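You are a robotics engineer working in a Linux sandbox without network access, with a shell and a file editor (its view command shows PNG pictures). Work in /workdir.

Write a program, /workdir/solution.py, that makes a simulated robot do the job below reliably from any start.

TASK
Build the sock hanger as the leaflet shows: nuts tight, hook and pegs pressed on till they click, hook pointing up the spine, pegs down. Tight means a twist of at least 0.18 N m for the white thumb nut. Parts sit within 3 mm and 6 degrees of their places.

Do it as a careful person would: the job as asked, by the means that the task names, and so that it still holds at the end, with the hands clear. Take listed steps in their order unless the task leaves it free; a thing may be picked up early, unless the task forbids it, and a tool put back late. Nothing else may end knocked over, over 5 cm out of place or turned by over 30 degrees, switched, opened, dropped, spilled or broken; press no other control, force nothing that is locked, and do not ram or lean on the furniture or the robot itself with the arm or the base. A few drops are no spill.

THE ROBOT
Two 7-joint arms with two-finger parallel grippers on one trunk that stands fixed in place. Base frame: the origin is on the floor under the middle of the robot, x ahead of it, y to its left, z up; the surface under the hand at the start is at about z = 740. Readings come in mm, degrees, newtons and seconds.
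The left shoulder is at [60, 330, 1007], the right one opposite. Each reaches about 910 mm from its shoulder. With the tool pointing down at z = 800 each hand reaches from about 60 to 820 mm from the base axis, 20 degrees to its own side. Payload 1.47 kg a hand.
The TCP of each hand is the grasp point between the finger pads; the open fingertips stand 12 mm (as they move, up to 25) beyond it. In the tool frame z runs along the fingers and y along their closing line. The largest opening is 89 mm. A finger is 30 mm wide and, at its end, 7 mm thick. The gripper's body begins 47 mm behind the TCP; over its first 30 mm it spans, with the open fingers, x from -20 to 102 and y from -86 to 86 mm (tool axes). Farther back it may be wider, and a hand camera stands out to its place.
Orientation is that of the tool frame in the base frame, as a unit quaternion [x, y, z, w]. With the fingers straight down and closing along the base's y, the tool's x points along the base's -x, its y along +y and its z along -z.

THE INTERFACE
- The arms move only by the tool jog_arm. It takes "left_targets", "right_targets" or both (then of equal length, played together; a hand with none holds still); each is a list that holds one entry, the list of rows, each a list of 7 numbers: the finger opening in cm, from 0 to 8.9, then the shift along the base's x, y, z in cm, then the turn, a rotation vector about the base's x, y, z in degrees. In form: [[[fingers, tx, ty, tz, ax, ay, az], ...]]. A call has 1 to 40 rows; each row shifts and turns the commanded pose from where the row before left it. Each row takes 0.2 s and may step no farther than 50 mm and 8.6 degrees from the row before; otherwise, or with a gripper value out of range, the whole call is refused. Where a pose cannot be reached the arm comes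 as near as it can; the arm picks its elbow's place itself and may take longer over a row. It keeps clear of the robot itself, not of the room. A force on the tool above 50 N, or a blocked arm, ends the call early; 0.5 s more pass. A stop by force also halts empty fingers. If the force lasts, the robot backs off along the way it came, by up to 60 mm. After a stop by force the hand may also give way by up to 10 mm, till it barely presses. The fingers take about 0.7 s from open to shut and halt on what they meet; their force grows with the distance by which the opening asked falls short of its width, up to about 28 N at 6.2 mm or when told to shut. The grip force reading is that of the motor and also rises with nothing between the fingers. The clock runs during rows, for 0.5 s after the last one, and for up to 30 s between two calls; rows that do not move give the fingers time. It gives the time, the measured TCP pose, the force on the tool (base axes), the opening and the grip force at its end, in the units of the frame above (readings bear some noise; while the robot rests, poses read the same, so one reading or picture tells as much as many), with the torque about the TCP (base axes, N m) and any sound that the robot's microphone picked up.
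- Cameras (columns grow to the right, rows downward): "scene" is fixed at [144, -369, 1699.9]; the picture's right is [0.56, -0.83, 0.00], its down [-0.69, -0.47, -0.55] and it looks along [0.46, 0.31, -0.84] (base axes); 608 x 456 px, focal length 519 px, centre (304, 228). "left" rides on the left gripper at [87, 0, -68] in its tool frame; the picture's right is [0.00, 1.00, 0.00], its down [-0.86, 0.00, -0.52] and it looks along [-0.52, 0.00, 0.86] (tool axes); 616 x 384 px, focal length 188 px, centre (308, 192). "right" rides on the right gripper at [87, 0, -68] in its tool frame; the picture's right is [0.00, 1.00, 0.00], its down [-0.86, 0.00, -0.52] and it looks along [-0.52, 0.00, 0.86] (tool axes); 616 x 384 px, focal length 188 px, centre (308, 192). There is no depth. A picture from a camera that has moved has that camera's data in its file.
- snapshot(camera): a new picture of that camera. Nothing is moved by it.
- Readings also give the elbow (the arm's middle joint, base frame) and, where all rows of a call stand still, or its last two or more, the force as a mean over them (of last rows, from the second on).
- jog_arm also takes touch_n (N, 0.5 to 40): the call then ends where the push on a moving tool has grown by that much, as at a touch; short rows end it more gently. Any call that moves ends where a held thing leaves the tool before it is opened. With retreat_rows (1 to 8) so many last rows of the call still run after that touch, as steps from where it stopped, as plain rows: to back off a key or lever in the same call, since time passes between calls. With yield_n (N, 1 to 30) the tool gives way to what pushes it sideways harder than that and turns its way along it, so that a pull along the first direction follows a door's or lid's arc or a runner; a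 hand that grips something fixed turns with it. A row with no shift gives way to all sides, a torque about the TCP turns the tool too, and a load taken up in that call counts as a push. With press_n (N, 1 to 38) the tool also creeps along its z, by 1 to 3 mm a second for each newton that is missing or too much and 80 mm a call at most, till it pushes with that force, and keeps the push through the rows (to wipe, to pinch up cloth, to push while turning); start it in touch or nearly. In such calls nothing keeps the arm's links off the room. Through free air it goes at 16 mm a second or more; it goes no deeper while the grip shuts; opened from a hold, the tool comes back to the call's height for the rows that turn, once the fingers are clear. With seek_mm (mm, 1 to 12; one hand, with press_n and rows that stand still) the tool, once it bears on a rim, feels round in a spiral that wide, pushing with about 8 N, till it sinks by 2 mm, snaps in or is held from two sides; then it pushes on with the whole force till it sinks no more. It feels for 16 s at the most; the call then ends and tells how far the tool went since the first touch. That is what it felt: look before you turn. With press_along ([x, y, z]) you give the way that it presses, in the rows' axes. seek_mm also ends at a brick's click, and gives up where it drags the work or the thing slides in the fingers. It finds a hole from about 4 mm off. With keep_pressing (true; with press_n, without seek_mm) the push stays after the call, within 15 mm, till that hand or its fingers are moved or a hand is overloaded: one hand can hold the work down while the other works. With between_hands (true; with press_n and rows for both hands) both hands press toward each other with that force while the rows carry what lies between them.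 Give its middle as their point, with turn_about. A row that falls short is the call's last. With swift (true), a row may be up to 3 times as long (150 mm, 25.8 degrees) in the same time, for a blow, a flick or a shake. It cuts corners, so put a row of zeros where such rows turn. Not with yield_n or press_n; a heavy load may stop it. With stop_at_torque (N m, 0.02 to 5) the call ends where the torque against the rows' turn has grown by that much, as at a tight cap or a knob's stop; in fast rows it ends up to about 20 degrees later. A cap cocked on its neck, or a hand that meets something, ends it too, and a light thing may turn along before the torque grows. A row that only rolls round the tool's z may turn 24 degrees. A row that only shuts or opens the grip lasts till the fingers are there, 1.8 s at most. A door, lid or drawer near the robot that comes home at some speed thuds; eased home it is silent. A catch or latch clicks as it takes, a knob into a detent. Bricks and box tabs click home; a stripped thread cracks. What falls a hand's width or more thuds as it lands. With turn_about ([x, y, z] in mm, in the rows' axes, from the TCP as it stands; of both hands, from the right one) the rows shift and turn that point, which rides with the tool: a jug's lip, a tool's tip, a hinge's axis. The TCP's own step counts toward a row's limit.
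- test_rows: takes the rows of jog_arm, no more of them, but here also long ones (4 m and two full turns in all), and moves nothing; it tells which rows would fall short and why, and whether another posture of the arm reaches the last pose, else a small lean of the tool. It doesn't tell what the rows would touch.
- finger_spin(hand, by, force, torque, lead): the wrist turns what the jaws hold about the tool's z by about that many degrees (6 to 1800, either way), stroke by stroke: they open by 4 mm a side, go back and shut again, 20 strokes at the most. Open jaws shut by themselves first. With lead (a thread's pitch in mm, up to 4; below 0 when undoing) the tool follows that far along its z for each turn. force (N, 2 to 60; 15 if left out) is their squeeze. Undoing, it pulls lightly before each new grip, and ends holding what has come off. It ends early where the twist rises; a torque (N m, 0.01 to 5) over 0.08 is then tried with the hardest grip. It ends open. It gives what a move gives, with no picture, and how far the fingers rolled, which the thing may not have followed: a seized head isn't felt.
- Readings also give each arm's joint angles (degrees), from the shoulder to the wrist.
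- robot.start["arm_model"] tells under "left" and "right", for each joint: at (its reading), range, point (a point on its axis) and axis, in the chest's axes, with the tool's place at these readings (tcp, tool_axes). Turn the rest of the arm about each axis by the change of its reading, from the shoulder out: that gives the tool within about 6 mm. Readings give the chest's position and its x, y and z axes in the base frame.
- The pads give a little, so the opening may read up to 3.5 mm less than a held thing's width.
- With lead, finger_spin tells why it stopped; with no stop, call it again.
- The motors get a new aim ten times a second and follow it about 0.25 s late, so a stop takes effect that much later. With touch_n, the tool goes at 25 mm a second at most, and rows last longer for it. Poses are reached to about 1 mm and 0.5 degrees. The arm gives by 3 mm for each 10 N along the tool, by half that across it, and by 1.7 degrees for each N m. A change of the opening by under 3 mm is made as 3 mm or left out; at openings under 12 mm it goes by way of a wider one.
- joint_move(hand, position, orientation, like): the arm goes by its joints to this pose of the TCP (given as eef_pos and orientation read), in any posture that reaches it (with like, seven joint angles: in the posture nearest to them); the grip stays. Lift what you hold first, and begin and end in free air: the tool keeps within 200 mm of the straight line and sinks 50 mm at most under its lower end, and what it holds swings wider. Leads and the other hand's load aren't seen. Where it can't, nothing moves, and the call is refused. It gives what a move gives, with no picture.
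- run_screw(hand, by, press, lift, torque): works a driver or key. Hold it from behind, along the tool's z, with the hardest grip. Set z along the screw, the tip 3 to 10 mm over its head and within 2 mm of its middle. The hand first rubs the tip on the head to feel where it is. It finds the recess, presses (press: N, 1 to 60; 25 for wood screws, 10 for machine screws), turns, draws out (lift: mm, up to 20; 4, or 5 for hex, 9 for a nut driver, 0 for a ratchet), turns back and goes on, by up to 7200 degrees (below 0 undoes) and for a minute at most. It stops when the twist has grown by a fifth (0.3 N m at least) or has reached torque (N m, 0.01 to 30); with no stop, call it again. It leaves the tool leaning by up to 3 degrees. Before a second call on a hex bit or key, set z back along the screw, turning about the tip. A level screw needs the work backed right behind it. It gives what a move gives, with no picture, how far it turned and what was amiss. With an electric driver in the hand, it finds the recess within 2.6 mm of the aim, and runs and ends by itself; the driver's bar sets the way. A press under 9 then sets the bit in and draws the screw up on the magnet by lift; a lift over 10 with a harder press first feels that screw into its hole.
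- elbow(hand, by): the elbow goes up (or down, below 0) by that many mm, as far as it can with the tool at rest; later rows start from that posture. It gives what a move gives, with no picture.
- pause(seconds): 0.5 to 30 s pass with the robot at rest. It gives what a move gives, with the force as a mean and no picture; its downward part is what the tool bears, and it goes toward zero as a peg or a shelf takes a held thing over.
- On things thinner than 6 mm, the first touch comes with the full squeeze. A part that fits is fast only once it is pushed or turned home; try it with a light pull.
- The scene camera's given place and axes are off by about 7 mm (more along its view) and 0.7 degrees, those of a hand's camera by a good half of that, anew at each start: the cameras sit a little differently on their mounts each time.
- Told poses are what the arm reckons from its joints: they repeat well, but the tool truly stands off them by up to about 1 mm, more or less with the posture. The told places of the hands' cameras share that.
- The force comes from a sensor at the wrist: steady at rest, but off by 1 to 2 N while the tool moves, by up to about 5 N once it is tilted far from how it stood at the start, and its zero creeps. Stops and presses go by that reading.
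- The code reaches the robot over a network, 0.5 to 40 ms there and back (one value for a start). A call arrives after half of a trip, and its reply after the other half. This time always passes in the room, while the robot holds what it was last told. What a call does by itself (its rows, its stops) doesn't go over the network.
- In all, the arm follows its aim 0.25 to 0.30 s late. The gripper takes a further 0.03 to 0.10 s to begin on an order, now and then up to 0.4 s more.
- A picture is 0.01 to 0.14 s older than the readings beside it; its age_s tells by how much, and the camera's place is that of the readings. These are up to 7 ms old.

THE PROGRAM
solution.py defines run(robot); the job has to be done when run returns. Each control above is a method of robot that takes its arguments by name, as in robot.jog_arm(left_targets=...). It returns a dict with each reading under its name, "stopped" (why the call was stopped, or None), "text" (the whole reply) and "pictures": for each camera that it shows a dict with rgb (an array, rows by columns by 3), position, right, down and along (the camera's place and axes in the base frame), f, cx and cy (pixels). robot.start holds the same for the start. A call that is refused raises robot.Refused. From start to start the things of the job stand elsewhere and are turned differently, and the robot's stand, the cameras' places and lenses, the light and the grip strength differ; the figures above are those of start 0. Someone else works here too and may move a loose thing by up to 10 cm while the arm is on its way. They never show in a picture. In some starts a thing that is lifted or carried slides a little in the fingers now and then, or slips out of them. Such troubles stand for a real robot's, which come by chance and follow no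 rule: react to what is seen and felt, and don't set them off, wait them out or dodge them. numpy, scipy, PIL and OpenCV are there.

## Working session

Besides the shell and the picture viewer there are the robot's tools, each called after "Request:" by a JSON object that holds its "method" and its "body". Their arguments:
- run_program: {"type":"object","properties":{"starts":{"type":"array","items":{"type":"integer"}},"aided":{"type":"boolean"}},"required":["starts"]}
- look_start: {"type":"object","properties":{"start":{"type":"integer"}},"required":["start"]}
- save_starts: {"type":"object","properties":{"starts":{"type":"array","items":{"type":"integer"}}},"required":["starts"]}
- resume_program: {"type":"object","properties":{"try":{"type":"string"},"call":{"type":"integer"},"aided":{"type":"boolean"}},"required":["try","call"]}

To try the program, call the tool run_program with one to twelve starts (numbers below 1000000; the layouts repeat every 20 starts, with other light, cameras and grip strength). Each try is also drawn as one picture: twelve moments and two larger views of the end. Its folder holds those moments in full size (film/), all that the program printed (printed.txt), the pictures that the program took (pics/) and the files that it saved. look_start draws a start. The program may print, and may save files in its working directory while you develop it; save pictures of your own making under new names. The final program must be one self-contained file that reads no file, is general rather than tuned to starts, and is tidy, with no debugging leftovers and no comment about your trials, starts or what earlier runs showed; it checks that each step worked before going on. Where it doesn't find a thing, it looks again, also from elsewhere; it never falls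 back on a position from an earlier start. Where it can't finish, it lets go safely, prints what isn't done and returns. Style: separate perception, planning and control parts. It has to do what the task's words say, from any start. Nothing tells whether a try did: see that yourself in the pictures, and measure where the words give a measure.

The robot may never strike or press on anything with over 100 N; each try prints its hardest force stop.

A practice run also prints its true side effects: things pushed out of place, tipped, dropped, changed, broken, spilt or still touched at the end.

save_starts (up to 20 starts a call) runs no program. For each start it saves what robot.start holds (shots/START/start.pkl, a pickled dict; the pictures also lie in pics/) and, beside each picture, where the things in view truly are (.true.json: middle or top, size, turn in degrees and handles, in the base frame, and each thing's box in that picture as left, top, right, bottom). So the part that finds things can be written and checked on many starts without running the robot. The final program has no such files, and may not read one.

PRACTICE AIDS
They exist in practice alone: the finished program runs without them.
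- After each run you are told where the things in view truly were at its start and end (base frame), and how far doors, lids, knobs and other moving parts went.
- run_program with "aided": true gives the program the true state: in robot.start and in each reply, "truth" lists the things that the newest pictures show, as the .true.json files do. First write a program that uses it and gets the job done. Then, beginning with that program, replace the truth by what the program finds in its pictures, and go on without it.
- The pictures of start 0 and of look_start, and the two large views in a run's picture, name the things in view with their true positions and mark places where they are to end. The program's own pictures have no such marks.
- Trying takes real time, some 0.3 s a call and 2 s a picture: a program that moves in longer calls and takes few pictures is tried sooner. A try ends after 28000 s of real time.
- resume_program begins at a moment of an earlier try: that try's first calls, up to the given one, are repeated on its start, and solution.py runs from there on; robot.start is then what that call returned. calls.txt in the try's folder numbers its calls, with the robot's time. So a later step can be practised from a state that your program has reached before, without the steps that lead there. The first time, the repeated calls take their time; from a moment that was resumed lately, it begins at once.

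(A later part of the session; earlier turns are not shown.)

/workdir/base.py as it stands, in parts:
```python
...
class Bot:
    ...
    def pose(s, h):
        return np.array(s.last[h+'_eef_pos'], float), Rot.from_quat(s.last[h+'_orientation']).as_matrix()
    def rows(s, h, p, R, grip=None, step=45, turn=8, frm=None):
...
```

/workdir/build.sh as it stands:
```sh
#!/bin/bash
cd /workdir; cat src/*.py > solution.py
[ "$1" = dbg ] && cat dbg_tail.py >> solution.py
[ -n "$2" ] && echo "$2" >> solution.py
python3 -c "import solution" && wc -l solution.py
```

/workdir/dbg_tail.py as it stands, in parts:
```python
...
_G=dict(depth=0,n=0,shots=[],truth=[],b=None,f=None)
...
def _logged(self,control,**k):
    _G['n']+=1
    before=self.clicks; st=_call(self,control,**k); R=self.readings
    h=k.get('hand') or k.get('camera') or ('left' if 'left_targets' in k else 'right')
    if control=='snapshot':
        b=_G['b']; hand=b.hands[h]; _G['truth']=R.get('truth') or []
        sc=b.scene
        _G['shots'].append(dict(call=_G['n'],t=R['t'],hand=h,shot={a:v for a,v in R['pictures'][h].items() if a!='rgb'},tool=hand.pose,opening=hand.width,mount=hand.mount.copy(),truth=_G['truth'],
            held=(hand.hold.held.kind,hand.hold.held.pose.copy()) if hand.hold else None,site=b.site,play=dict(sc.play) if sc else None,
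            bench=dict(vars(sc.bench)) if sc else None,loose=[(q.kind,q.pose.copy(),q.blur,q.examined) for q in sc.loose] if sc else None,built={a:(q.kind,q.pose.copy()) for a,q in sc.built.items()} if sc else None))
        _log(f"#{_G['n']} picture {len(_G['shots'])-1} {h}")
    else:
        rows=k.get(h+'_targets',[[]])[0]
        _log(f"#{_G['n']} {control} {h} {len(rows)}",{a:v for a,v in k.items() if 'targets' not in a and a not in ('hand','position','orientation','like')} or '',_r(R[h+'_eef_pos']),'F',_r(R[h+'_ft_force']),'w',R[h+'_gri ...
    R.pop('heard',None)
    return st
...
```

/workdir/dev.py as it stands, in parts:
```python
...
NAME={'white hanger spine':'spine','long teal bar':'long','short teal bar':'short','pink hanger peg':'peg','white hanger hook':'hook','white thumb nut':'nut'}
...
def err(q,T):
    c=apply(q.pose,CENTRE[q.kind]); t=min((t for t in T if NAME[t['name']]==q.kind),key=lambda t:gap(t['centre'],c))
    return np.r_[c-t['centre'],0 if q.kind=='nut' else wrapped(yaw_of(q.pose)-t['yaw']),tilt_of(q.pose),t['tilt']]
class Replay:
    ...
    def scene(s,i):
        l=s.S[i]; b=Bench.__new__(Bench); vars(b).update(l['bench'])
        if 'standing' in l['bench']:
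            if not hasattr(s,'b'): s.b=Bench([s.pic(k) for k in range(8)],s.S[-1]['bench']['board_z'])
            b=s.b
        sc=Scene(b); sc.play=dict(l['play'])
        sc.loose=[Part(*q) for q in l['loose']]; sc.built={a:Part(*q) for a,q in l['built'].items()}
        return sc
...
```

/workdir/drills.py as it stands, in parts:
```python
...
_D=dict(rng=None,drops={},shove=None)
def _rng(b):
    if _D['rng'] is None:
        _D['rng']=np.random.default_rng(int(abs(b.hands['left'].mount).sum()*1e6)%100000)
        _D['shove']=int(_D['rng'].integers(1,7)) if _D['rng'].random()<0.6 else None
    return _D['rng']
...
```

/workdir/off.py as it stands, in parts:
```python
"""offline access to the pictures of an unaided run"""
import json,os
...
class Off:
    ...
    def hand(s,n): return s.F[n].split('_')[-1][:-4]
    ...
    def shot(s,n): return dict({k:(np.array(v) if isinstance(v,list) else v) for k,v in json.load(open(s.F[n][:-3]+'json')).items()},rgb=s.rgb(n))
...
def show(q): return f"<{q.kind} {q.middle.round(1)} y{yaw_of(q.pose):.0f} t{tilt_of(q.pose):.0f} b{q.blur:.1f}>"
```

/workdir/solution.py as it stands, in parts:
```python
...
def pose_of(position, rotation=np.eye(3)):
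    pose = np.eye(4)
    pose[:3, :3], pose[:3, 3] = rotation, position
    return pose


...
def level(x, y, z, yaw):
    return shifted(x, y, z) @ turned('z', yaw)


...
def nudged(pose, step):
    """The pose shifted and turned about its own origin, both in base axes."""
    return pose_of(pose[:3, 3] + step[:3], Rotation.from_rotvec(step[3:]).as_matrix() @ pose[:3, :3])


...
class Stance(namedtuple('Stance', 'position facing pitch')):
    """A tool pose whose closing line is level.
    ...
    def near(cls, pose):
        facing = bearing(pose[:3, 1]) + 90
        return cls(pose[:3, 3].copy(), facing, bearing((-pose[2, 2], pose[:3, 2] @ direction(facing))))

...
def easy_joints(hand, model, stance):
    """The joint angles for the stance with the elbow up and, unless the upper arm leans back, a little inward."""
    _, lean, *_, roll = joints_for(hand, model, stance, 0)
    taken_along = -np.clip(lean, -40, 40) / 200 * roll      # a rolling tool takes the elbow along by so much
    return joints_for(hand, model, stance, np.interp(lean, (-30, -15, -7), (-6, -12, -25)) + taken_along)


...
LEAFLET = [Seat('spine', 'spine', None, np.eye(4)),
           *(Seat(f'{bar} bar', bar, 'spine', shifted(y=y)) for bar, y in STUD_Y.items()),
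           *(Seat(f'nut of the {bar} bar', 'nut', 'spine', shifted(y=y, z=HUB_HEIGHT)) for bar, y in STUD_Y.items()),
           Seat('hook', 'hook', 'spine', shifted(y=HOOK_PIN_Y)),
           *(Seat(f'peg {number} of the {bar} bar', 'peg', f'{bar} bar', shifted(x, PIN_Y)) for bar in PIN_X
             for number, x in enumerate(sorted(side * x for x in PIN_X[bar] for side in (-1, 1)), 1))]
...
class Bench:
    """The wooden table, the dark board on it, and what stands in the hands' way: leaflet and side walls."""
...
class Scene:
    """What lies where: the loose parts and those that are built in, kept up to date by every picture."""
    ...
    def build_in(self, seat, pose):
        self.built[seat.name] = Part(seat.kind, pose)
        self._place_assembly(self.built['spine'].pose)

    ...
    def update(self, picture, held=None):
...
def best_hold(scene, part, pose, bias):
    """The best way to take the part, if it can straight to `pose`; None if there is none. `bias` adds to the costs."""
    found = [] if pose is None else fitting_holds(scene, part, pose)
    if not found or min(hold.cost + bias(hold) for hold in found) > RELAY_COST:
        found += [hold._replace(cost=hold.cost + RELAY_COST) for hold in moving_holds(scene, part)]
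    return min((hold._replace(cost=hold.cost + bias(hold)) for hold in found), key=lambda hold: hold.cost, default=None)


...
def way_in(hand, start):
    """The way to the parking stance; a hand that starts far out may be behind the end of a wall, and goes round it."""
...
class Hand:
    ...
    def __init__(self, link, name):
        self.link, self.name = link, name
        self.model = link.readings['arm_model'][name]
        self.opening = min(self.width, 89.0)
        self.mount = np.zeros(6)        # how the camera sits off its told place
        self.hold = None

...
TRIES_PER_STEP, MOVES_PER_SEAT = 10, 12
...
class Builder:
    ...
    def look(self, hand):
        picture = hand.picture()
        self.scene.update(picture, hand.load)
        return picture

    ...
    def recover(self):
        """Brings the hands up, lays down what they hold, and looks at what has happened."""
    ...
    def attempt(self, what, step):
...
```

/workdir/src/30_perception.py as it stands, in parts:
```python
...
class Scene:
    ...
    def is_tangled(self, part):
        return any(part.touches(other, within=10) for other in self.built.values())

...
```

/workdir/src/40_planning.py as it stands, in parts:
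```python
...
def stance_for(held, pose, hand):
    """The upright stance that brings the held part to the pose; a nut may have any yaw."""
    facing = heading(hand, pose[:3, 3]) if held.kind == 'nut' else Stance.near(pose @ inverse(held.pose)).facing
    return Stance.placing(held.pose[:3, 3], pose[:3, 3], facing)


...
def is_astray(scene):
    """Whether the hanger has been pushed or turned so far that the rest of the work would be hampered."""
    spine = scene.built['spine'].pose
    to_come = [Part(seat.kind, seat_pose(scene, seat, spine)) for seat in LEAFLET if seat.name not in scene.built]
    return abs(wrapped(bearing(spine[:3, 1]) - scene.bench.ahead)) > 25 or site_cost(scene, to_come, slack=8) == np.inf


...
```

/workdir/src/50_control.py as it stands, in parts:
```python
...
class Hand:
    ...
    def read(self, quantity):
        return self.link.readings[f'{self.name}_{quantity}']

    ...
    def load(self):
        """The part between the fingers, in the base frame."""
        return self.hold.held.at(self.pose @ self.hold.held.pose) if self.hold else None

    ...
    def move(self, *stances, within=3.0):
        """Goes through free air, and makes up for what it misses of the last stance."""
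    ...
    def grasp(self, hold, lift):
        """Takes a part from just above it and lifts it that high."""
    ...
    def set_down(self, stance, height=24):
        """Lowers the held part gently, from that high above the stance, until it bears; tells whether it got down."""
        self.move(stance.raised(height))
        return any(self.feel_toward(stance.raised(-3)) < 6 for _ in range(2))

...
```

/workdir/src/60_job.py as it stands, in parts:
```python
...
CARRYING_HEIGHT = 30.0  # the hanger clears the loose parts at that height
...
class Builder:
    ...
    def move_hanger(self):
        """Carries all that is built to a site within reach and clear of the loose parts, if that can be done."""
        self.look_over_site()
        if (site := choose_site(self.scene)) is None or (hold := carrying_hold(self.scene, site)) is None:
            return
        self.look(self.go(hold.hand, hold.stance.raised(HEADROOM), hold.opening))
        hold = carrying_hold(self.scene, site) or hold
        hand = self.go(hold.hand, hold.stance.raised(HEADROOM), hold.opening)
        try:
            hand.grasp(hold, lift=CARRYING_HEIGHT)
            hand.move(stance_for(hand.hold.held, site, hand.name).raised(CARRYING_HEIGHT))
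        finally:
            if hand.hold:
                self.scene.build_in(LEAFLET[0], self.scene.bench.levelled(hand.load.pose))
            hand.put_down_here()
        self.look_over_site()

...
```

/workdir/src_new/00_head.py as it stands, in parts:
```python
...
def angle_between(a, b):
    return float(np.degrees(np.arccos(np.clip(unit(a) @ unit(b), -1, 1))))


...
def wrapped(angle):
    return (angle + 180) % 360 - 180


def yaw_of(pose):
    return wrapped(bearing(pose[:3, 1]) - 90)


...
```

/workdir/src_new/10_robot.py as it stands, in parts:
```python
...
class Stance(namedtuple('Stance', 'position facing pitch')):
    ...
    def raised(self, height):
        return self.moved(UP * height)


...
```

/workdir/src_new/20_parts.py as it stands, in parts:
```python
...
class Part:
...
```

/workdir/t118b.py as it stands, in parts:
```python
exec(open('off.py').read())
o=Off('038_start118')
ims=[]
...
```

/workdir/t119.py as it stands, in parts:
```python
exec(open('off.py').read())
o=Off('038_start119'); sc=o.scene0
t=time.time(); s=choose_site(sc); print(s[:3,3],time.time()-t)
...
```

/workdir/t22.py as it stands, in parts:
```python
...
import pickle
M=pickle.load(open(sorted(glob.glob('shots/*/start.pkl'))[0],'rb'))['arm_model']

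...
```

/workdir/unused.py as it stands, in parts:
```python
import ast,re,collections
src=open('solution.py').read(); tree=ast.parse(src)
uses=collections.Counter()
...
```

```bash
cd /workdir && python3 - <<'E'
def edit(p,pairs):
    s=open(p).read()
    for a,b in pairs:
        assert s.count(a)==1,(s.count(a),a)
        s=s.replace(a,b)
    open(p,'w').write(s)
edit('src/60_job.py',[
('''            hand.move(stance_for(hand.hold.held, site, hand.name).raised(CARRYING_HEIGHT))
''','''            hand.set_down(stance_for(hand.hold.held, site, hand.name), height=CARRYING_HEIGHT)
'''),
('''        try:
            hand.grasp(hold, lift=CARRYING''','''        for part in self.scene.loose:       # what leans on the hanger will fall
            part.examined = False
        try:
            hand.grasp(hold, lift=CARRYING'''),
])
E
cat > regcmp.py <<'E'
exec(open('dev.py').read())
A,B=(pickle.load(open(f'reg_{k}.pkl','rb')) for k in ('old','new'))
keys=[k for k in A if k in B]; print(len(keys),'cases')
def e(kind,pose,T):
    T=[t for t in T if NAME[t['name']]==kind]
    return err(Part(kind,pose),T) if T else None
ta=tb=0; fe=[]; cnt={'old':np.zeros(3,int),'new':np.zeros(3,int)}
for k in keys:
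    a,b=A[k],B[k]
    if k[1]=='att':
        d=angle_between(a[2][:3,2],b[2][:3,2]); dp=np.linalg.norm(Part(a[0],a[2]).middle-Part(a[0],b[2]).middle)
        if a[1]!=b[1] or d>6 or dp>2 or (a[0]!='nut' and abs(wrapped(yaw_of(a[2])-yaw_of(b[2])))>5): print('att',k[0][5:],k[2],a[0],a[1],b[1],'merit %.2f %.2f'%(a[3],b[3]),a[4],b[4])
    elif k[1]=='survey':
        f=lambda L:(len(L),sum(x is None or np.hypot(*x[:2])>8 for _,x in L),sum(x is not None and abs(x[3])>20 for _,x in L))
        print('survey',k[0][5:],f(a),f(b))
    else:
        ta+=a[2]; tb+=b[2]; T=a[3]
        for name,x in (('old',a),('new',b)):
            E=[v for kind,pose in x[0] if (v:=e(kind,pose,T)) is not None]
            cnt[name]+=(sum(np.hypot(*v[:2])<4 and abs(v[3])<8 for v in E),sum(np.hypot(*v[:2])<12 for v in E),len(x[0]))
        if len(a[0])!=len(b[0]): print('count',k[0][5:],k[2],len(a[0]),len(b[0]))
        if a[1] is not None and (ea:=e('spine',a[1],T)) is not None:
            eb=e('spine',b[1],T); fe.append((np.hypot(*ea[:2]),abs(ea[3]),np.hypot(*eb[:2]),abs(eb[3])))
            if abs(fe[-1][0]-fe[-1][2])>1 or abs(fe[-1][1]-fe[-1][3])>1: print('frame',k[0][5:],k[2],np.array(fe[-1]))
print('att cases',sum(k[1]=='att' for k in keys),'time',ta,tb,cnt,np.mean(fe,0),np.max(fe,0))
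E
sleep 420; cat reg_*.log; python3 regcmp.py
```

```text
388 cases
survey 032_start44 (16, np.int64(0), np.int64(0)) (16, np.int64(0), np.int64(0))
att 032_start48 52 hook False True merit 0.90 1.45 [-3.55 -1.67  0.21 12.81  0.    0.  ] [-0.77 -0.35 -1.51  0.42  0.48  0.  ]
att 032_start48 73 peg False True merit 0.89 1.51 [  2.07  -0.44   0.35 -17.21   0.     0.  ] [ 0.26  1.15  0.34 -0.15  0.    0.  ]
survey 032_start48 (16, np.int64(1), np.int64(1)) (16, np.int64(1), np.int64(1))
frame 032_start48 84 [1.56 2.62 1.61 0.37]
survey 032_start60 (16, np.int64(0), np.int64(1)) (16, np.int64(0), np.int64(1))
survey 032_start61 (16, np.int64(0), np.int64(1)) (16, np.int64(0), np.int64(1))
survey 032_start62 (16, np.int64(0), np.int64(0)) (16, np.int64(0), np.int64(0))
survey 032_start63 (16, np.int64(0), np.int64(1)) (16, np.int64(0), np.int64(1))
frame 032_start63 72 [5.32 2.49 0.85 0.66]
survey 032_start65 (16, np.int64(0), np.int64(0)) (16, np.int64(0), np.int64(0))
survey 032_start67 (16, np.int64(0), np.int64(0)) (16, np.int64(0), np.int64(0))
survey 032_start69 (16, np.int64(0), np.int64(2)) (16, np.int64(0), np.int64(2))
survey 032_start71 (16, np.int64(0), np.int64(1)) (16, np.int64(0), np.int64(1))
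survey 032_start73 (16, np.int64(0), np.int64(0)) (16, np.int64(0), np.int64(0))
att 032_start76 48 nut True True merit 1.01 1.15 [-0.46 -1.25 -4.45  0.    0.   90.  ] [-0.47 -0.92 -0.24  0.   91.53 90.  ]
att 032_start76 55 nut True True merit 1.03 0.99 [ 0.18 -0.92 -0.26  0.   86.63 90.  ] [-1.6  -1.13 -0.76  0.   89.91 90.  ]
survey 032_start76 (16, np.int64(0), np.int64(1)) (16, np.int64(0), np.int64(1))
survey 037_start100 (16, np.int64(0), np.int64(0)) (16, np.int64(0), np.int64(0))
survey 037_start107 (16, np.int64(0), np.int64(0)) (16, np.int64(0), np.int64(0))
frame 037_start107 84 [3.13 0.67 0.94 0.21]
att cases 82 time 174.47109659999973 177.98670471899976 {'old': array([2051, 2255, 2357]), 'new': array([2053, 2259, 2357])} [1.34 0.47 1.31 0.45] [5.32 2.62 5.32 2.62]
```

```bash
cd /workdir && ./build.sh dbg && cat drills.py >> solution.py && python3 unused.py | head; cat > smoke.py <<'E'
import os,sys
exec(open('off.py').read())
o=Off('038_start119'); o18=Off('038_start118')
exec(open('solution.py').read())
start=pickle.load(open(sorted(glob.glob('shots/*/start.pkl'))[0],'rb'))
class Fake:
    class Refused(Exception): pass
    def __init__(s,off,n): s.start=dict(start); s.r=dict(start); s.off=off; s.n=n; s.grip=22.
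    def out(s): s.r['stopped']=None; s.r['t']+=1; return dict(s.r)
    def pose(s,h): return pose_of(s.r[h+'_eef_pos'],Rotation.from_quat(s.r[h+'_orientation']).as_matrix())
    def put(s,h,p):
        s.r[h+'_eef_pos']=p[:3,3].tolist(); s.r[h+'_orientation']=Rotation.from_matrix(p[:3,:3]).as_quat().tolist()
        s.r[h+'_joint angles']=easy_joints(h,start['arm_model'][h],Stance.near(p)).tolist()
    def jog_arm(s,left_targets=None,right_targets=None,**k):
        h='left' if left_targets else 'right'; p=s.pose(h)
        for row in (left_targets or right_targets)[0]:
            p=nudged(p,np.r_[np.array(row[1:4])*10,np.radians(row[4:])])
            if k.get('touch_n') and p[2,3]<775.5: p[2,3]=775.5
        w=row[0]*10
        s.r[h+'_gripper_width']=max(w,s.grip) if (p[2,3]<780 or s.r[h+'_gripper_width']==s.grip) else w
        s.put(h,p); return s.out()
    def joint_move(s,hand,position,orientation,like): s.put(hand,pose_of(position,Rotation.from_quat(orientation).as_matrix())); return s.out()
    def elbow(s,**k): return s.out()
    def snapshot(s,camera): s.r['pictures']={camera:s.off.shot(s.n)}; return s.out()
def setup(off,n,pose,count):
    b=Builder(Fake(off,n)); _G['b']=b; _G['f']=open('/tmp/smoke.txt','a')
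    bench=Bench.__new__(Bench); vars(bench).update(vars(off.bench)); b.scene=Scene(bench); b.site=level(612,24,750,-90)
    for seat in LEAFLET[:count]: b.scene.build_in(seat,pose); b.done.add(seat.name)
    for h in b.hands.values(): h.mount=off.mount[off.hand(n)]; h.move(*way_in(h.name,h.stance))
    return b
open('/tmp/smoke.txt','w').close()
b=setup(o,550,level(662,-24,750,-104),5); print(is_astray(b.scene)); b.move_hanger()
b=setup(o18,824,level(553,2,750,-89),14); b.look(b.active); print([show(q) for q in b.scene.loose],[b.scene.is_tangled(q) for q in b.scene.loose]); b.move_hanger()
hand=b.active; q=b.scene.loose[0]; hand.hold=best_hold(b.scene,q,None,b.bias); b.scene.loose.remove(q); b.link.robot.r[hand.name+'_gripper_width']=0; b.link.readings[hand.name+'_gripper_width']=0
b.recover()
b=setup(o,64,level(612,24,750,-90),0); b.recover()
b=setup(o18,822,level(553,2,750,-89),14); b.look(b.active); _rng(b); _D['shove']=14; b.link.robot.grip=19.
TRIES_PER_STEP=3; MOVES_PER_SEAT=2
print(b.attempt('x',partial(b.build,LEAFLET[14])))
E
python3 smoke.py; grep -v "jog_arm\|picture" /tmp/smoke.txt | cut -c1-170 | head -90
```

```text
2471 solution.py
[2387, 2401, 2426, 2435, 2436, 2437, 2441, 2445, 2449, 2451, 2461, 2474, 2492, 2512] ['pickle', 'truth', 'truth', 'truth', 'truth', 'truth', 'truth', 'truth', 'truth', 'truth', 'truth', 'open(', 'pickle', 'open(']
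True
['<peg [460.1 -77.9 755.6] y106 t0 b0.9>', '<peg [ 492.2 -193.8  755.6] y-73 t0 b1.9>'] [True, False]
x: drill: dropped
x: the part has shifted in the fingers
x: the part has shifted in the fingers
False
    2.0 > move_hanger ()
    2.0   > look_over_site ()
    5.0     scene  +<hook [675,195,758] y-59 t0>
    5.0   < look_over_site  -> None 
    5.0   = choose_site () -> [612.0,-72.0,750.0,-90.8] 
    5.0   = carrying_hold ( [612.0,-72.0,750.0,-90.8]) -> <hold right g0 [644.5,-19.6,776.1]f-14p0 c0.4 relay> 
    7.0   = carrying_hold ( [612.0,-72.0,750.0,-90.8]) -> <hold right g0 [644.5,-19.6,776.1]f-14p0 c0.4 relay> 
    8.0   > grasp (right <hold right g0 [644.5,-19.6,776.1]f-14p0 c0.4 relay>)
   10.0     = feel_toward (right [644.5,-19.6,776.1]f-14p0) -> 0.00 
   12.0   < grasp  -> None 
   12.0   > set_down (right [594.0,-71.7,776.1]f-1p0)
   14.0     = feel_toward (right [594.0,-71.7,773.1]f-1p0) -> 2.44 
   14.0   < set_down  -> True 
   15.0   = feel_toward (right [594.0,-71.7,766.1]f-1p-0) -> 9.44 
   17.0   > look_over_site ()
   19.0   < look_over_site  -> None 
   19.0 < move_hanger  -> None 
    3.0 scene  +<peg [460,-78,756] y106 t0> +<peg [492,-194,756] y-73 t0> frame[-0.5,-0.5,-0.2] play[-0.0]
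    3.0 > move_hanger ()
    3.0   > look_over_site ()
    6.0     scene  frame[0.0,-0.2,-0.0] play[0.0]
    6.0   < look_over_site  -> None 
    6.0   = choose_site () -> [556.0,108.0,750.0,-90.0] 
    6.0   = carrying_hold ( [556.0,108.0,750.0,-90.0]) -> <hold left g0 [534.6,1.1,776.1]f1p0 c0.4 relay> 
    8.0   scene  frame[-0.0,0.1,-0.0] play[0.0]
    8.0   = carrying_hold ( [556.0,108.0,750.0,-90.0]) -> <hold left g0 [534.6,1.1,776.1]f1p0 c0.4 relay> 
    9.0   > grasp (left <hold left g0 [534.6,1.1,776.1]f1p0 c0.4 relay>)
   11.0     = feel_toward (left [534.6,1.1,776.1]f1p0) -> 0.00 
   13.0   < grasp  -> None 
   13.0   > set_down (left [538.0,108.0,776.1]f-0p0)
   15.0     = feel_toward (left [538.0,108.0,773.1]f-0p0) -> 2.44 
   15.0   < set_down  -> True 
   16.0   = feel_toward (left [538.0,108.0,766.1]f-0p0) -> 9.44 
   18.0   > look_over_site ()
   20.0     scene  +<peg [449,83,756] y-88 t0> +<peg [538,-102,756] y-90 t0> +<peg [449,36,756] y-92 t0> +<peg [450,-37,756] y-88 t0>
   20.0   < look_over_site  -> None 
   20.0 < move_hanger  -> None 
   20.0 > recover ()
   21.0   scene  +<peg [460,-78,756] y106 t0>
   21.0   > look_over_site ()
   23.0   < look_over_site  -> None 
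   23.0 < recover  -> None 
    2.0 > recover ()
    3.0   scene  +<peg [609,-117,756] y86 t0> +<peg [500,-70,756] y-95 t0> +<peg [624,-77,756] y-91 t0> +<peg [784,-65,746] y23 t0>
    3.0   > look_over_site ()
    6.0   < look_over_site  -> None 
    6.0 < recover  -> None 
    3.0 scene  +<peg [493,-195,756] y-74 t0> +<peg [458,-71,756] y-58 t0>
    3.0 = carrying_hold ( [573.4,41.4,750.0,-121.1]) -> <hold left g0 [535.0,1.7,776.1]f1p0 c0.4 relay> 
    3.0 DRILL shove [573.4,41.4,750.0,-121.1]
    3.0 > move_hanger ()
    3.0   > look_over_site ()
    6.0   < look_over_site  -> None 
    6.0   = carrying_hold ( [573.4,41.4,750.0,-121.1]) -> <hold left g0 [535.0,1.7,776.1]f1p0 c0.4 relay> 
    8.0   = carrying_hold ( [573.4,41.4,750.0,-121.1]) -> <hold left g0 [535.0,1.7,776.1]f1p0 c0.4 relay> 
    9.0   > grasp (left <hold left g0 [535.0,1.7,776.1]f1p0 c0.4 relay>)
   11.0     = feel_toward (left [535.0,1.7,776.1]f1p0) -> 0.00 
   13.0   < grasp  -> None 
   13.0   > set_down (left [558.0,50.7,776.1]f-31p0)
   15.0     = feel_toward (left [558.0,50.7,773.1]f-31p0) -> 2.44 
   15.0   < set_down  -> True 
   16.0   = feel_toward (left [558.0,50.7,766.1]f-31p-0) -> 9.44 
   18.0   > look_over_site ()
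   20.0     scene  +<peg [538,-102,756] y-90 t0> +<peg [452,-38,756] y-87 t0>
   20.0   < look_over_site  -> None 
   20.0 < move_hanger  -> None 
   20.0 > build ( peg 5 of the long bar)
   20.0   > move_hanger ()
   20.0     > look_over_site ()
   22.0     < look_over_site  -> None 
   22.0     = choose_site () -> [580.0,120.0,750.0,-90.0] 
   22.0     = carrying_hold ( [580.0,120.0,750.0,-90.0]) -> <hold left g0 [558.0,50.7,776.1]f-31p0 c0.4 relay> 
   24.0     = carrying_hold ( [580.0,120.0,750.0,-90.0]) -> <hold left g0 [558.0,50.7,776.1]f-31p0 c0.4 relay> 
   25.0     > grasp (left <hold left g0 [558.0,50.7,776.1]f-31p0 c0.4 relay>)
   27.0       = feel_toward (left [558.0,50.7,776.1]f-31p0) -> 0.00 
   29.0     < grasp  -> None 
   29.0     > set_down (left [562.0,120.0,776.1]f-0p0)
   31.0       = feel_toward (left [562.0,120.0,773.1]f-0p0) -> 2.44 
   31.0     < set_down  -> True 
   32.0     = feel_toward (left [562.0,120.0,766.1]f-0p0) -> 9.44 
   34.0     > look_over_site ()
   36.0       scene  +<peg [538,-45,756] y-90 t0>
   36.0     < look_over_site  -> None 
   36.0   < move_hanger  -> None 
   36.0   = next_part ( peg 5 of the long bar [612.0,24.0,750.0,-90.0] ) -> (<peg [538,-45,756] y-90 t0> [503.0,35.0,750.0,-90.0]) 
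   36.0   > take ( <peg [538,-45,756] y-90 t0> [503.0,35.0,750.0,-90.0])
   38.0     > examine ( <peg [538,-45,756] y-90 t0> )
   38.0     < examine  -> None <peg [538,-45,756] y-90 t0> agr0.66
   38.0     > grasp (left <hold left g0 [550.7,-45.5,776.8]f-0p0 c0.1 fits>)
   40.0       = feel_toward (left [550.7,-45.5,776.8]f-0p0) -> 0.00 
```

```bash
cd /workdir && ls && cat build.sh && cat drills.py && wc -l src/*.py solution.py && tail -30 solution.py
```

```text
base.py
build.sh
cut.py
dbg_tail.py
dev.py
dimfit.py
drills.py
end036.py
exp.py
fit0.pkl
hookcheck.py
judge.py
last.sh
mkresume.py
mm.py
mont.py
off.py
pics
rect.py
reg.py
reg_new.log
reg_new.pkl
reg_old.log
reg_old.pkl
regcmp.py
runs
shots
smoke.py
solution.py
solution_021_dbg.py
solution_036.py
solution_038.py
src
src_016
src_021
src_024
src_026
src_032
src_033
src_036
src_038
src_new
start0
summ.py
sw107.py
sw107b.py
sw_aided.py
sw_all.py
t1.py
t10.py
t11.py
t118.py
t118b.py
t119.py
t12.py
t13.py
t14.py
t15.py
t16.py
t17.py
t18.py
t19.py
t2.py
t20.py
t21.py
t22.py
t23.py
t24.py
t25.py
t26.py
t27.py
t28.py
t29.py
t3.py
t30.py
t31.py
t32.py
t4.py
t5.py
t6.py
t7.py
t8.py
t9.py
unused.py
v
vis.py
xlib.py
#!/bin/bash
cd /workdir; cat src/*.py > solution.py
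[ "$1" = dbg ] && cat dbg_tail.py >> solution.py
[ -n "$2" ] && echo "$2" >> solution.py
python3 -c "import solution" && wc -l solution.py


# ---- development drills: the hand lets go of parts over the hanger, and the hanger is set askew, to practise the recovery
_D=dict(rng=None,drops={},shove=None)
def _rng(b):
    if _D['rng'] is None:
        _D['rng']=np.random.default_rng(int(abs(b.hands['left'].mount).sum()*1e6)%100000)
        _D['shove']=int(_D['rng'].integers(1,7)) if _D['rng'].random()<0.6 else None
    return _D['rng']
_put_in=Builder.put_in
def _put(self,hand,seat):
    rng=_rng(self); n=_D['drops'].get(seat.name,0)
    pose=seat_pose(self.scene,seat,self.site)
    chance=dict(spine=.15,short=.2,long=.25,nut=.2,hook=.35,peg=.36)[seat.kind]*(1,.25,0)[n]
    if not is_on_stud(hand.load,pose) and rng.random()<chance:
        goal=stance_for(hand.hold.held,pose,hand.name)
        spine=seat_pose(self.scene,LEAFLET[0],self.site) if not self.scene.built else self.scene.built['spine'].pose
        for _ in range(20):
            if rng.random()<.45 or seat.kind in FRAME_KINDS: step=np.r_[rng.uniform(-30,30),rng.uniform(-35,35),0]
            else: step=(apply(spine,(rng.uniform(-130,130),rng.uniform(-95,50),0))-goal.position)*(1,1,0)
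            st=goal.moved(step)._replace(facing=goal.facing+rng.uniform(-40,40),pitch=rng.uniform(-12,12)*(seat.kind not in FRAME_KINDS)).raised(HEADROOM+4)
            if hardship(self.scene,hand.name,st,hand.hold.opening,hand.hold.held)<.8: break
        else: return _put_in(self,hand,seat)
        _D['drops'][seat.name]=n+1
        self.go(hand.name,st)
        _log('DRILL drop',seat.name,_s(hand.load),_r(apply(inverse(spine),hand.load.middle),0))
        hand.opening=hand.width+9
        hand.jog([hand.row(np.r_[rng.uniform(-8,8,2),0])]*3); hand.set_fingers(0)
        raise Setback('drill: dropped')
    return _put_in(self,hand,seat)
Builder.put_in=_put
_build=Builder.build
def _bld(self,seat):
    global choose_site
    rng=_rng(self)
    if _D['shove'] is not None and seat is LEAFLET[_D['shove']]:
        _D['shove']=None; sc=self.scene; spine=sc.built['spine'].pose.copy()
        for _ in range(300):
            bad=shifted(rng.uniform(-40,90),rng.uniform(-50,50))@spine@turned('z',rng.uniform(-35,35))
            sc._place_assembly(bad)
            ok=is_astray(sc) and not any(map(sc.is_tangled,sc.loose)) and max(outside(sc.bench.board,q.hull).max() for q in sc.built.values())<5
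            sc._place_assembly(spine)
            if ok and carrying_hold(sc,bad):
                _log('DRILL shove',_s(bad)); keep=choose_site; choose_site=lambda scene:bad
                try: self.move_hanger()
                finally: choose_site=keep
                break
    return _build(self,seat)
Builder.build=_bld
   100 src/00_head.py
   139 src/10_robot.py
   232 src/20_parts.py
   730 src/30_perception.py
   494 src/40_planning.py
   245 src/50_control.py
   442 src/60_job.py
  2520 solution.py
  4902 total
            else: step=(apply(spine,(rng.uniform(-130,130),rng.uniform(-95,50),0))-goal.position)*(1,1,0)
            st=goal.moved(step)._replace(facing=goal.facing+rng.uniform(-40,40),pitch=rng.uniform(-12,12)*(seat.kind not in FRAME_KINDS)).raised(HEADROOM+4)
            if hardship(self.scene,hand.name,st,hand.hold.opening,hand.hold.held)<.8: break
        else: return _put_in(self,hand,seat)
        _D['drops'][seat.name]=n+1
        self.go(hand.name,st)
        _log('DRILL drop',seat.name,_s(hand.load),_r(apply(inverse(spine),hand.load.middle),0))
        hand.opening=hand.width+9
        hand.jog([hand.row(np.r_[rng.uniform(-8,8,2),0])]*3); hand.set_fingers(0)
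        raise Setback('drill: dropped')
    return _put_in(self,hand,seat)
Builder.put_in=_put
_build=Builder.build
def _bld(self,seat):
    global choose_site
    rng=_rng(self)
    if _D['shove'] is not None and seat is LEAFLET[_D['shove']]:
        _D['shove']=None; sc=self.scene; spine=sc.built['spine'].pose.copy()
        for _ in range(300):
            bad=shifted(rng.uniform(-40,90),rng.uniform(-50,50))@spine@turned('z',rng.uniform(-35,35))
            sc._place_assembly(bad)
            ok=is_astray(sc) and not any(map(sc.is_tangled,sc.loose)) and max(outside(sc.bench.board,q.hull).max() for q in sc.built.values())<5
            sc._place_assembly(spine)
            if ok and carrying_hold(sc,bad):
                _log('DRILL shove',_s(bad)); keep=choose_site; choose_site=lambda scene:bad
                try: self.move_hanger()
                finally: choose_site=keep
                break
    return _build(self,seat)
Builder.build=_bld
```

```bash
cd /workdir && cat src/60_job.py
```

```text
# ======================================================================================================
# The job
# ======================================================================================================

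TRIES_PER_STEP, MOVES_PER_SEAT = 10, 12
SQUARE_ENOUGH = 2.0     # mm, at the end of a bar
CARRYING_HEIGHT = 30.0  # the hanger clears the loose parts at that height
SLACK = 60.0            # a nut that is turned back by so many degrees frees its bar


class Builder:
    def __init__(self, robot):
        self.link = Link(robot)
        self.hands = {name: Hand(self.link, name) for name in SIDE}
        self.active = self.hands['right']
        self.scene = self.site = None
        self.done = set()               # the seats whose parts are fast
        self.failed_holds, self.failed_eyes = [], []
        self.cramped = set()            # pairs of a hand and a kind of part for which it found no room
        self.setbacks, self.is_upset = 0, False     # in the present step

    # ---- Getting about and looking

    def steer(self, hand, goal):
        if self.scene is None:
            return hand.move(goal)
        held = hand.hold.held if hand.hold else None
        hand.move(*route(self.scene, hand.name, hand.stance, goal, max(hand.width, hand.opening), held))

    def ease(self, hand):
        """Brings an arm that has drifted out of its easy posture back into it; a great change is made high up."""
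        is_upright = abs(hand.stance.pitch) < 35
        angle, sway = hand.drift()
        with suppress(Refusal):
            if angle > 22 and (sway > 30 or not is_upright):
                hand.lift_elbow()
                angle, sway = hand.drift()
            if angle < (22 if is_upright else 80):
                return
            if sway < 30:
                hand.rise(sway + 10)
                return hand.swing_to(hand.stance)
            with suppress(Setback):
                self.steer(hand, CLEARING[hand.name])
            hand.swing_to(CLEARING[hand.name])

    def travel(self, hand, goal, opening=None):
        if opening is not None:
            hand.opening = opening
        self.ease(hand)
        if SIDE[hand.name] * (goal.position[1] - hand.pose[1, 3]) > 440:    # in one go, the elbow would drift to a wall
            self.steer(hand, CLEARING[hand.name])
            self.ease(hand)
        self.steer(hand, goal)

    def park(self, hand):
        stance = parking_stance(self.scene, hand.name)
        if not hand.is_at(stance, within=20, askew=10):
            self.travel(hand, stance, opening=0)

    def go(self, name, goal, opening=None):
        """Brings one hand to the goal, once the other is out of its way."""
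        for hand in self.hands.values():
            if hand.name != name:
                self.park(hand)
        self.active = self.hands[name]
        self.travel(self.active, goal, opening)
        return self.active

    def look(self, hand):
        picture = hand.picture()
        self.scene.update(picture, hand.load)
        return picture

    def aim_at(self, spot, merit_of=lambda eye: 0.0):
        """Brings a camera close to the spot, but not to a place that its hand has failed to reach."""
        def merit_by_now(eye):
            return merit_of(eye) - 3 * sum(np.linalg.norm(eye - failed) < 50 for failed in self.failed_eyes)

        name, stance = viewpoint(self.scene, spot, self.active.name, merit_by_now)
        self.failed_eyes.append(apply(stance.pose, CAMERA[:3, 3]))
        hand = self.go(name, stance, opening=0)
        self.failed_eyes.pop()
        return hand

    def look_at(self, spot):
        return self.look(self.aim_at(spot))

    def look_over_site(self):
        spine = self.scene.built['spine'].pose if self.scene.built else self.site
        self.look(self.go(*overseeing_stance(self.scene, spine, (0, 20, 240), pitch=12), opening=0))

    def survey(self):
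        return [(name, self.go(name, stance, opening=0).picture()) for name in SIDE for stance in survey_stances(name)]

    def search_for(self, kind):
        """Looks the table over, from above and then from close by, until another loose part of that kind shows."""
        known = self.scene.loose_ones(kind)
        names = sorted(SIDE, key=lambda name: name != self.active.name)
        views = [partial(self.go, name, stance, opening=0) for name in names for stance in survey_stances(name)]
        for take_view in views + [partial(self.aim_at, spot) for spot in search_spots(self.scene)]:
            with suppress(Setback):
                self.look(take_view())
            if any(part not in known for part in self.scene.loose_ones(kind)):
                return
        raise Setback('the part is nowhere to be seen')

    # ---- Getting to know the bench

    def map_out(self, pictures, board_z):
        self.scene = Scene(Bench(pictures, board_z))
        for picture in pictures:
            self.scene.update(picture)

    def probe_board(self, name):
        stance = probing_stance(self.scene, name)
        hand = self.go(name, stance.raised(25), opening=0)
        height = hand.feel_toward(stance.raised(-25), force=3)
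        hand.rise(HEADROOM)
        if height < 2:
            raise Setback('the board is not where it shows')
        return self.scene.bench.board_z - 25 + height

    def calibrate_camera(self, name):
        targets = [part for part in self.scene.loose if part.kind != 'nut' and self.scene.bench.bears_level(part)]
        for tour in calibration_tours(self.scene, name, targets)[:5]:
            pictures = [self.go(name, stance, opening=0).picture() for stance in tour]
            if (mount := calibrate(pictures, targets)) is not None:
                self.hands[name].mount = mount
                return pictures
        raise Setback(f'the {name} camera finds nothing to be checked against')

    def prepare(self):
        """Maps the bench, feels the height of the board, and finds how the cameras sit."""
        self.scene = None
        for hand in self.hands.values():
            hand.mount, hand.opening = np.zeros(6), 0
            hand.move(*way_in(hand.name, hand.stance))
        overview = self.survey()
        pictures = [picture for _, picture in overview]
        self.map_out(pictures, TABLE_Z + BOARD_THICKNESS)
        board_z = self.probe_board('right')
        self.map_out(pictures, board_z)
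        close_ups = self.calibrate_camera('right') + self.calibrate_camera('left')
        for name, picture in overview:
            picture.pose = picture.told @ twisted(self.hands[name].mount)
        self.map_out(pictures, board_z)
        for picture in close_ups:
            self.scene.update(picture)
        self.site = choose_site(self.scene)
        if self.site is None:
            raise Setback('the board has no place within reach to build on')

    # ---- Taking and laying down

    def bias(self, hold):
        """Holds like one that failed cost more; the one that the hand is already over costs less."""
        def is_like(name, stance, within):
            return (name == hold.hand and gap(stance.position, hold.stance.position) < within
                    and abs(wrapped(stance.facing - hold.stance.facing)) < 20
                    and abs(stance.pitch - hold.stance.pitch) < 8)
        return (4 * sum(is_like(failed.hand, failed.stance, 8) for failed in self.failed_holds)
                + 8 * (not hold.fits and (hold.hand, hold.held.kind) in self.cramped)
                + 0.4 * (hold.hand != self.active.name) - 0.6 * is_like(self.active.name, self.active.stance, 15))

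    def examine(self, part, picture):
        """Finds out exactly how the part lies, beginning with a close picture of it."""
        if part.examined:
            fit([part], [picture], LYING, NARROW_SEARCH)
        elif not self.scene.lies_flat(part, picture):
            pictures = [picture] + [self.aim_at(part.middle, merit_of).picture() for merit_of in side_views(part)]
            if not self.scene.find_attitude(part, pictures):
                self.scene.loose.remove(part)
                if self.scene.is_tangled(part):
                    raise Setback('what lies on the hanger is not to be made out')

    def take(self, part, pose):
        """Picks the part up and returns the hand; None if a closer look calls for a new plan."""
        seen_from = None
        for _ in range(5):
            hold = best_hold(self.scene, part, pose, self.bias)
            if hold is None and part.examined:
                return None
            if hold and seen_from and self.active.is_at(hold.stance.raised(HEADROOM), within=20, askew=25):
                break
            if hold:
                picture = self.look(self.go(hold.hand, hold.stance.raised(HEADROOM), hold.opening))
            else:
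                picture = self.look_at(part.middle)
            stance = self.active.stance
            if part in self.scene.loose:
                self.examine(part, picture)
            if part not in self.scene.loose:
                return None
            seen_from = hold and self.active.is_at(stance, within=2)
        else:
            raise Setback('the part looks different from each side')
        self.failed_holds.append(hold)
        part.examined = False
        try:
            self.active.grasp(hold, lift=0 if is_on_stud(part, pose) else HEADROOM)
        finally:
            if self.active.hold:
                self.scene.loose.remove(part)
        self.failed_holds.pop()
        return self.active

    def lay_down(self, hand, goal):
        """Lays the held part on free ground, handy for taking it on to `goal`; failing that, back where it was."""
        place = partial(resting_place, self.scene, hand.load, hand.hold)
        stance = place(finished_hanger(self.scene, self.site), goal)
        if stance is None:
            self.cramped.add((hand.name, hand.load.kind))
            stance = place([], goal) or hand.hold.stance
        self.go(hand.name, stance.raised(HEADROOM))
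        hand.set_down(stance)
        part = hand.load
        hand.let_go()
        hand.rise(HEADROOM)
        self.scene.loose.append(self.scene.come_to_rest(part))

    def move_hanger(self):
        """Carries all that is built to a site within reach and clear of the loose parts, if that can be done."""
        self.look_over_site()
        if (site := choose_site(self.scene)) is None or (hold := carrying_hold(self.scene, site)) is None:
            return
        self.look(self.go(hold.hand, hold.stance.raised(HEADROOM), hold.opening))
        hold = carrying_hold(self.scene, site) or hold
        hand = self.go(hold.hand, hold.stance.raised(HEADROOM), hold.opening)
        for part in self.scene.loose:       # what leans on the hanger will fall
            part.examined = False
        try:
            hand.grasp(hold, lift=CARRYING_HEIGHT)
            hand.set_down(stance_for(hand.hold.held, site, hand.name), height=CARRYING_HEIGHT)
        finally:
            if hand.hold:
                self.scene.build_in(LEAFLET[0], self.scene.bench.levelled(hand.load.pose))
            hand.put_down_here()
        self.look_over_site()

    # ---- Building

    def line_up(self, hand, seat):
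        """The stance that seats the held part, from a picture that shows both it and the seat."""
        goal = stance_for(hand.hold.held, seat_pose(self.scene, seat, self.site), hand.name)
        for _ in range(4):
            self.go(hand.name, goal.raised(FITS[seat.kind].entry + 14))
            picture = hand.picture()
            held = hand.hold.held if seat.kind == 'nut' else refit_held(hand.hold.held, hand.pose, picture)
            if held is None or tilt_of(hand.pose @ held.pose) > 5:
                raise Setback('the part has shifted in the fingers')
            hand.hold = hand.hold._replace(held=held)
            self.scene.update(picture, hand.load)
            pose = self.scene.locate_seat(seat, picture.behind(hand.load.bodies))
            if pose is None or in_the_way(self.scene, seat.kind, pose, margin=3):
                raise Setback('the seat is not to be seen or not free')
            before, goal = goal, stance_for(held, pose, hand.name)
            if gap(before.position, goal.position) < 6:
                return goal
        raise Setback('the seat does not stay put')

    def put_in(self, hand, seat):
        """Puts the held part in its seat and lets go."""
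        clicks, pose = self.link.clicks, seat_pose(self.scene, seat, self.site)
        if seat.parent is None:
            goal = stance_for(hand.hold.held, pose, hand.name)
            if not self.go(hand.name, goal.raised(HEADROOM)).set_down(goal):
                raise Setback('something lies under the part')
        elif is_on_stud(hand.load, pose):
            hand.straighten(pose)
        elif not any(hand.slip_on(self.line_up(hand, seat), FITS[seat.kind]) for _ in range(2)):
            raise Setback('the part does not go on')
        self.scene.build_in(seat, self.scene.bench.levelled(hand.load.pose))
        hand.let_go()
        hand.rise(24)
        if self.link.clicks > clicks and seat.kind in PRESSES:
            self.done.add(seat.name)

    def check(self, seat, picture):
        """The seat's pose, if one of two looks shows its part lying right in it; else the part counts as loose."""
        for is_second in (False, True):
            if is_second:
                picture = self.look_at(self.scene.built[seat.name].middle)
            if (place := self.scene.locate_seat(seat, picture)) is not None:
                distance, angle = self.scene.misfit(seat.kind, place, picture)
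                if distance < 3 and angle < 4.5:
                    return place
        if place is None:
            raise Setback('the seat is not to be seen')
        self.done.discard(seat.name)
        self.scene.take_out(seat)
        raise Setback('the part does not lie right in its seat')

    @contextmanager
    def hanger_held_down(self, bar, nut_pose):
        """While one hand pins that bar, gives the other one, which waits over the nut."""
        name, holder_name, stance = two_handed_roles(self.scene, bar, nut_pose)
        hand, holder = self.go(name, spinning_stance(nut_pose, name).raised(HEADROOM)), self.hands[holder_name]
        self.travel(holder, stance.raised(HEADROOM), opening=0)
        holder.hold_down(stance)
        yield hand
        holder.rise(HEADROOM)
        self.park(holder)

    def reach_round(self, hand, seat, stance_of, opening):
        """Brings the open fingers down round what is in the seat, as a picture from just above shows it."""
        hand.opening = opening
        self.steer(hand, stance_of(seat_pose(self.scene, seat, self.site), hand.name).raised(HEADROOM))
        picture = hand.picture().behind(next(other.bodies for other in self.hands.values() if other is not hand))
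        self.scene.follow_assembly(picture)
        if (pose := self.scene.locate_seat(seat, picture)) is None:
            raise Setback('the hanger is not to be seen')
        hand.reach_down(stance_of(pose, hand.name))
        return hand

    def measure_swing(self, bar):
        """How far that bar is out of square, by a look along the spine or else a closer one; None if neither tells."""
        name, stance = overseeing_stance(self.scene, self.scene.built['spine'].pose, (0, 40, 165))
        swing = self.scene.swing_of(bar, self.look(self.go(name, stance, opening=60)))
        if swing is None:
            swing = self.scene.swing_of(bar, self.look_at(self.scene.built[f'{bar} bar'].middle))
        return swing

    def tighten(self, seat, picture):
        """Spins a nut tight, and does it over if its bar, which swings on the stud meanwhile, ends out of square.

        The other bar is the one pinned: a bar that bears the twist is clamped askew.
        """
        bar, other_bar = sorted(STUD_Y, key=lambda bar: STUD_Y[bar] != seat.place[1, 3])
        nut_pose, swing = self.check(seat, picture), 0.0
        for _ in range(4):
            with self.hanger_held_down(other_bar, nut_pose) as hand:
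                if swing:
                    self.reach_round(hand, seat, spinning_stance, opening=42).nip(0, turn=SLACK)
                    beam = beam_seat(self.scene, bar, hand.name)
                    self.reach_round(hand, beam, partial(squaring_stance, beam, swing), opening=28).nip(BEAM_WIDTH + 1)
                is_tight = self.reach_round(hand, seat, spinning_stance, opening=42).screw_down()
            if not is_tight:
                raise Setback('the nut does not come tight')
            if (swing := self.measure_swing(bar)) is None:
                break
            if abs(np.radians(swing)) * BAR_HALF_LENGTH[bar] < SQUARE_ENOUGH:
                return
            nut_pose = seat_pose(self.scene, seat, self.site)
        print(f'The {bar} bar may be a little out of square.')

    def press_on(self, seat, picture):
        """Presses a hook or peg till it clicks; one that won't counts as loose, to be examined and put on anew."""
        for _ in range(2):
            part = Part(seat.kind, self.check(seat, picture))
            name, stance, opening = pressing_stance(self.scene, part, (self.active.name, *SIDE))
            if self.go(name, stance.raised(14), opening).click_home(stance):
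                return
            picture = self.look_at(part.middle)
        self.scene.take_out(seat)
        raise Setback('the part does not click')

    def fill(self, seat):
        for _ in range(MOVES_PER_SEAT):
            part, pose = next_part(self.scene, seat, self.site, self.bias)
            if part is None and self.scene.lacks(seat.kind):
                self.search_for(seat.kind)
            elif part is None:
                for part in self.scene.loose_ones(seat.kind):
                    part.examined = False
                raise Setback('no hand can get hold of the part')
            elif hand := self.take(part, pose):
                if hand.hold.fits or is_on_stud(hand.load, pose):
                    return self.put_in(hand, seat)
                self.lay_down(hand, part.middle if pose is None else pose[:3, 3])
        raise Setback('no part gets to the seat')

    def build(self, seat):
        is_stuck = self.setbacks >= 2 and any(map(self.scene.is_tangled, self.scene.loose))
        if self.scene.built and (is_stuck or is_astray(self.scene)):
            self.move_hanger()
        if seat.name in self.scene.built:
            picture = self.look_at(self.scene.built[seat.name].middle)
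        else:
            self.fill(seat)
            picture = self.look(self.active)
        if seat.kind == 'nut':
            self.tighten(seat, picture)
        elif seat.kind in PRESSES and seat.name not in self.done:
            self.press_on(seat, picture)
        elif seat.parent:
            self.check(seat, picture)
        self.done.add(seat.name)

    def recover(self):
        """Brings the hands up, lays down what they hold, and looks at what has happened."""
        dropped = None if self.active.has_its_load else self.active.load
        for hand in self.hands.values():
            if not hand.has_its_load:
                hand.hold = None
            if hand.pose[2, 3] < self.scene.bench.board_z + HEADROOM + 20:
                hand.rise(HEADROOM)
        hand = self.active
        if hand.hold:
            self.lay_down(hand, hand.load.middle)
        self.look(hand)
        with suppress(Setback):
            if dropped and self.scene.lacks(dropped.kind):
                self.look_at(self.scene.come_to_rest(dropped).middle)
            self.look_over_site()
            if dropped and self.scene.lacks(dropped.kind):
                self.search_for(dropped.kind)

    def withdraw(self):
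        for hand in self.hands.values():
            self.park(hand)

    def attempt(self, what, step):
        self.setbacks = 0
        while self.setbacks < TRIES_PER_STEP:
            try:
                if self.is_upset:
                    self.recover()
                self.is_upset = False
                step()
                return True
            except Setback as setback:
                self.setbacks, self.is_upset = self.setbacks + 1, self.site is not None
                print(f'{what}: {setback}')
        return False

    def run(self):
        if self.attempt('bench', self.prepare):
            for seat in (seat for seat in 2 * LEAFLET if seat.name not in self.done):      # pegs get a second turn
                if not self.attempt(seat.name, partial(self.build, seat)) and seat.kind != 'peg':
                    break
        if not self.attempt('hands', self.withdraw):
            with suppress(Setback):
                self.active.put_down_here()
        undone = [seat.name for seat in LEAFLET if seat.name not in self.done]
        print('Not done: ' + ', '.join(undone) if undone else 'The sock hanger is built.')


def run(robot):
    Builder(robot).run()
```

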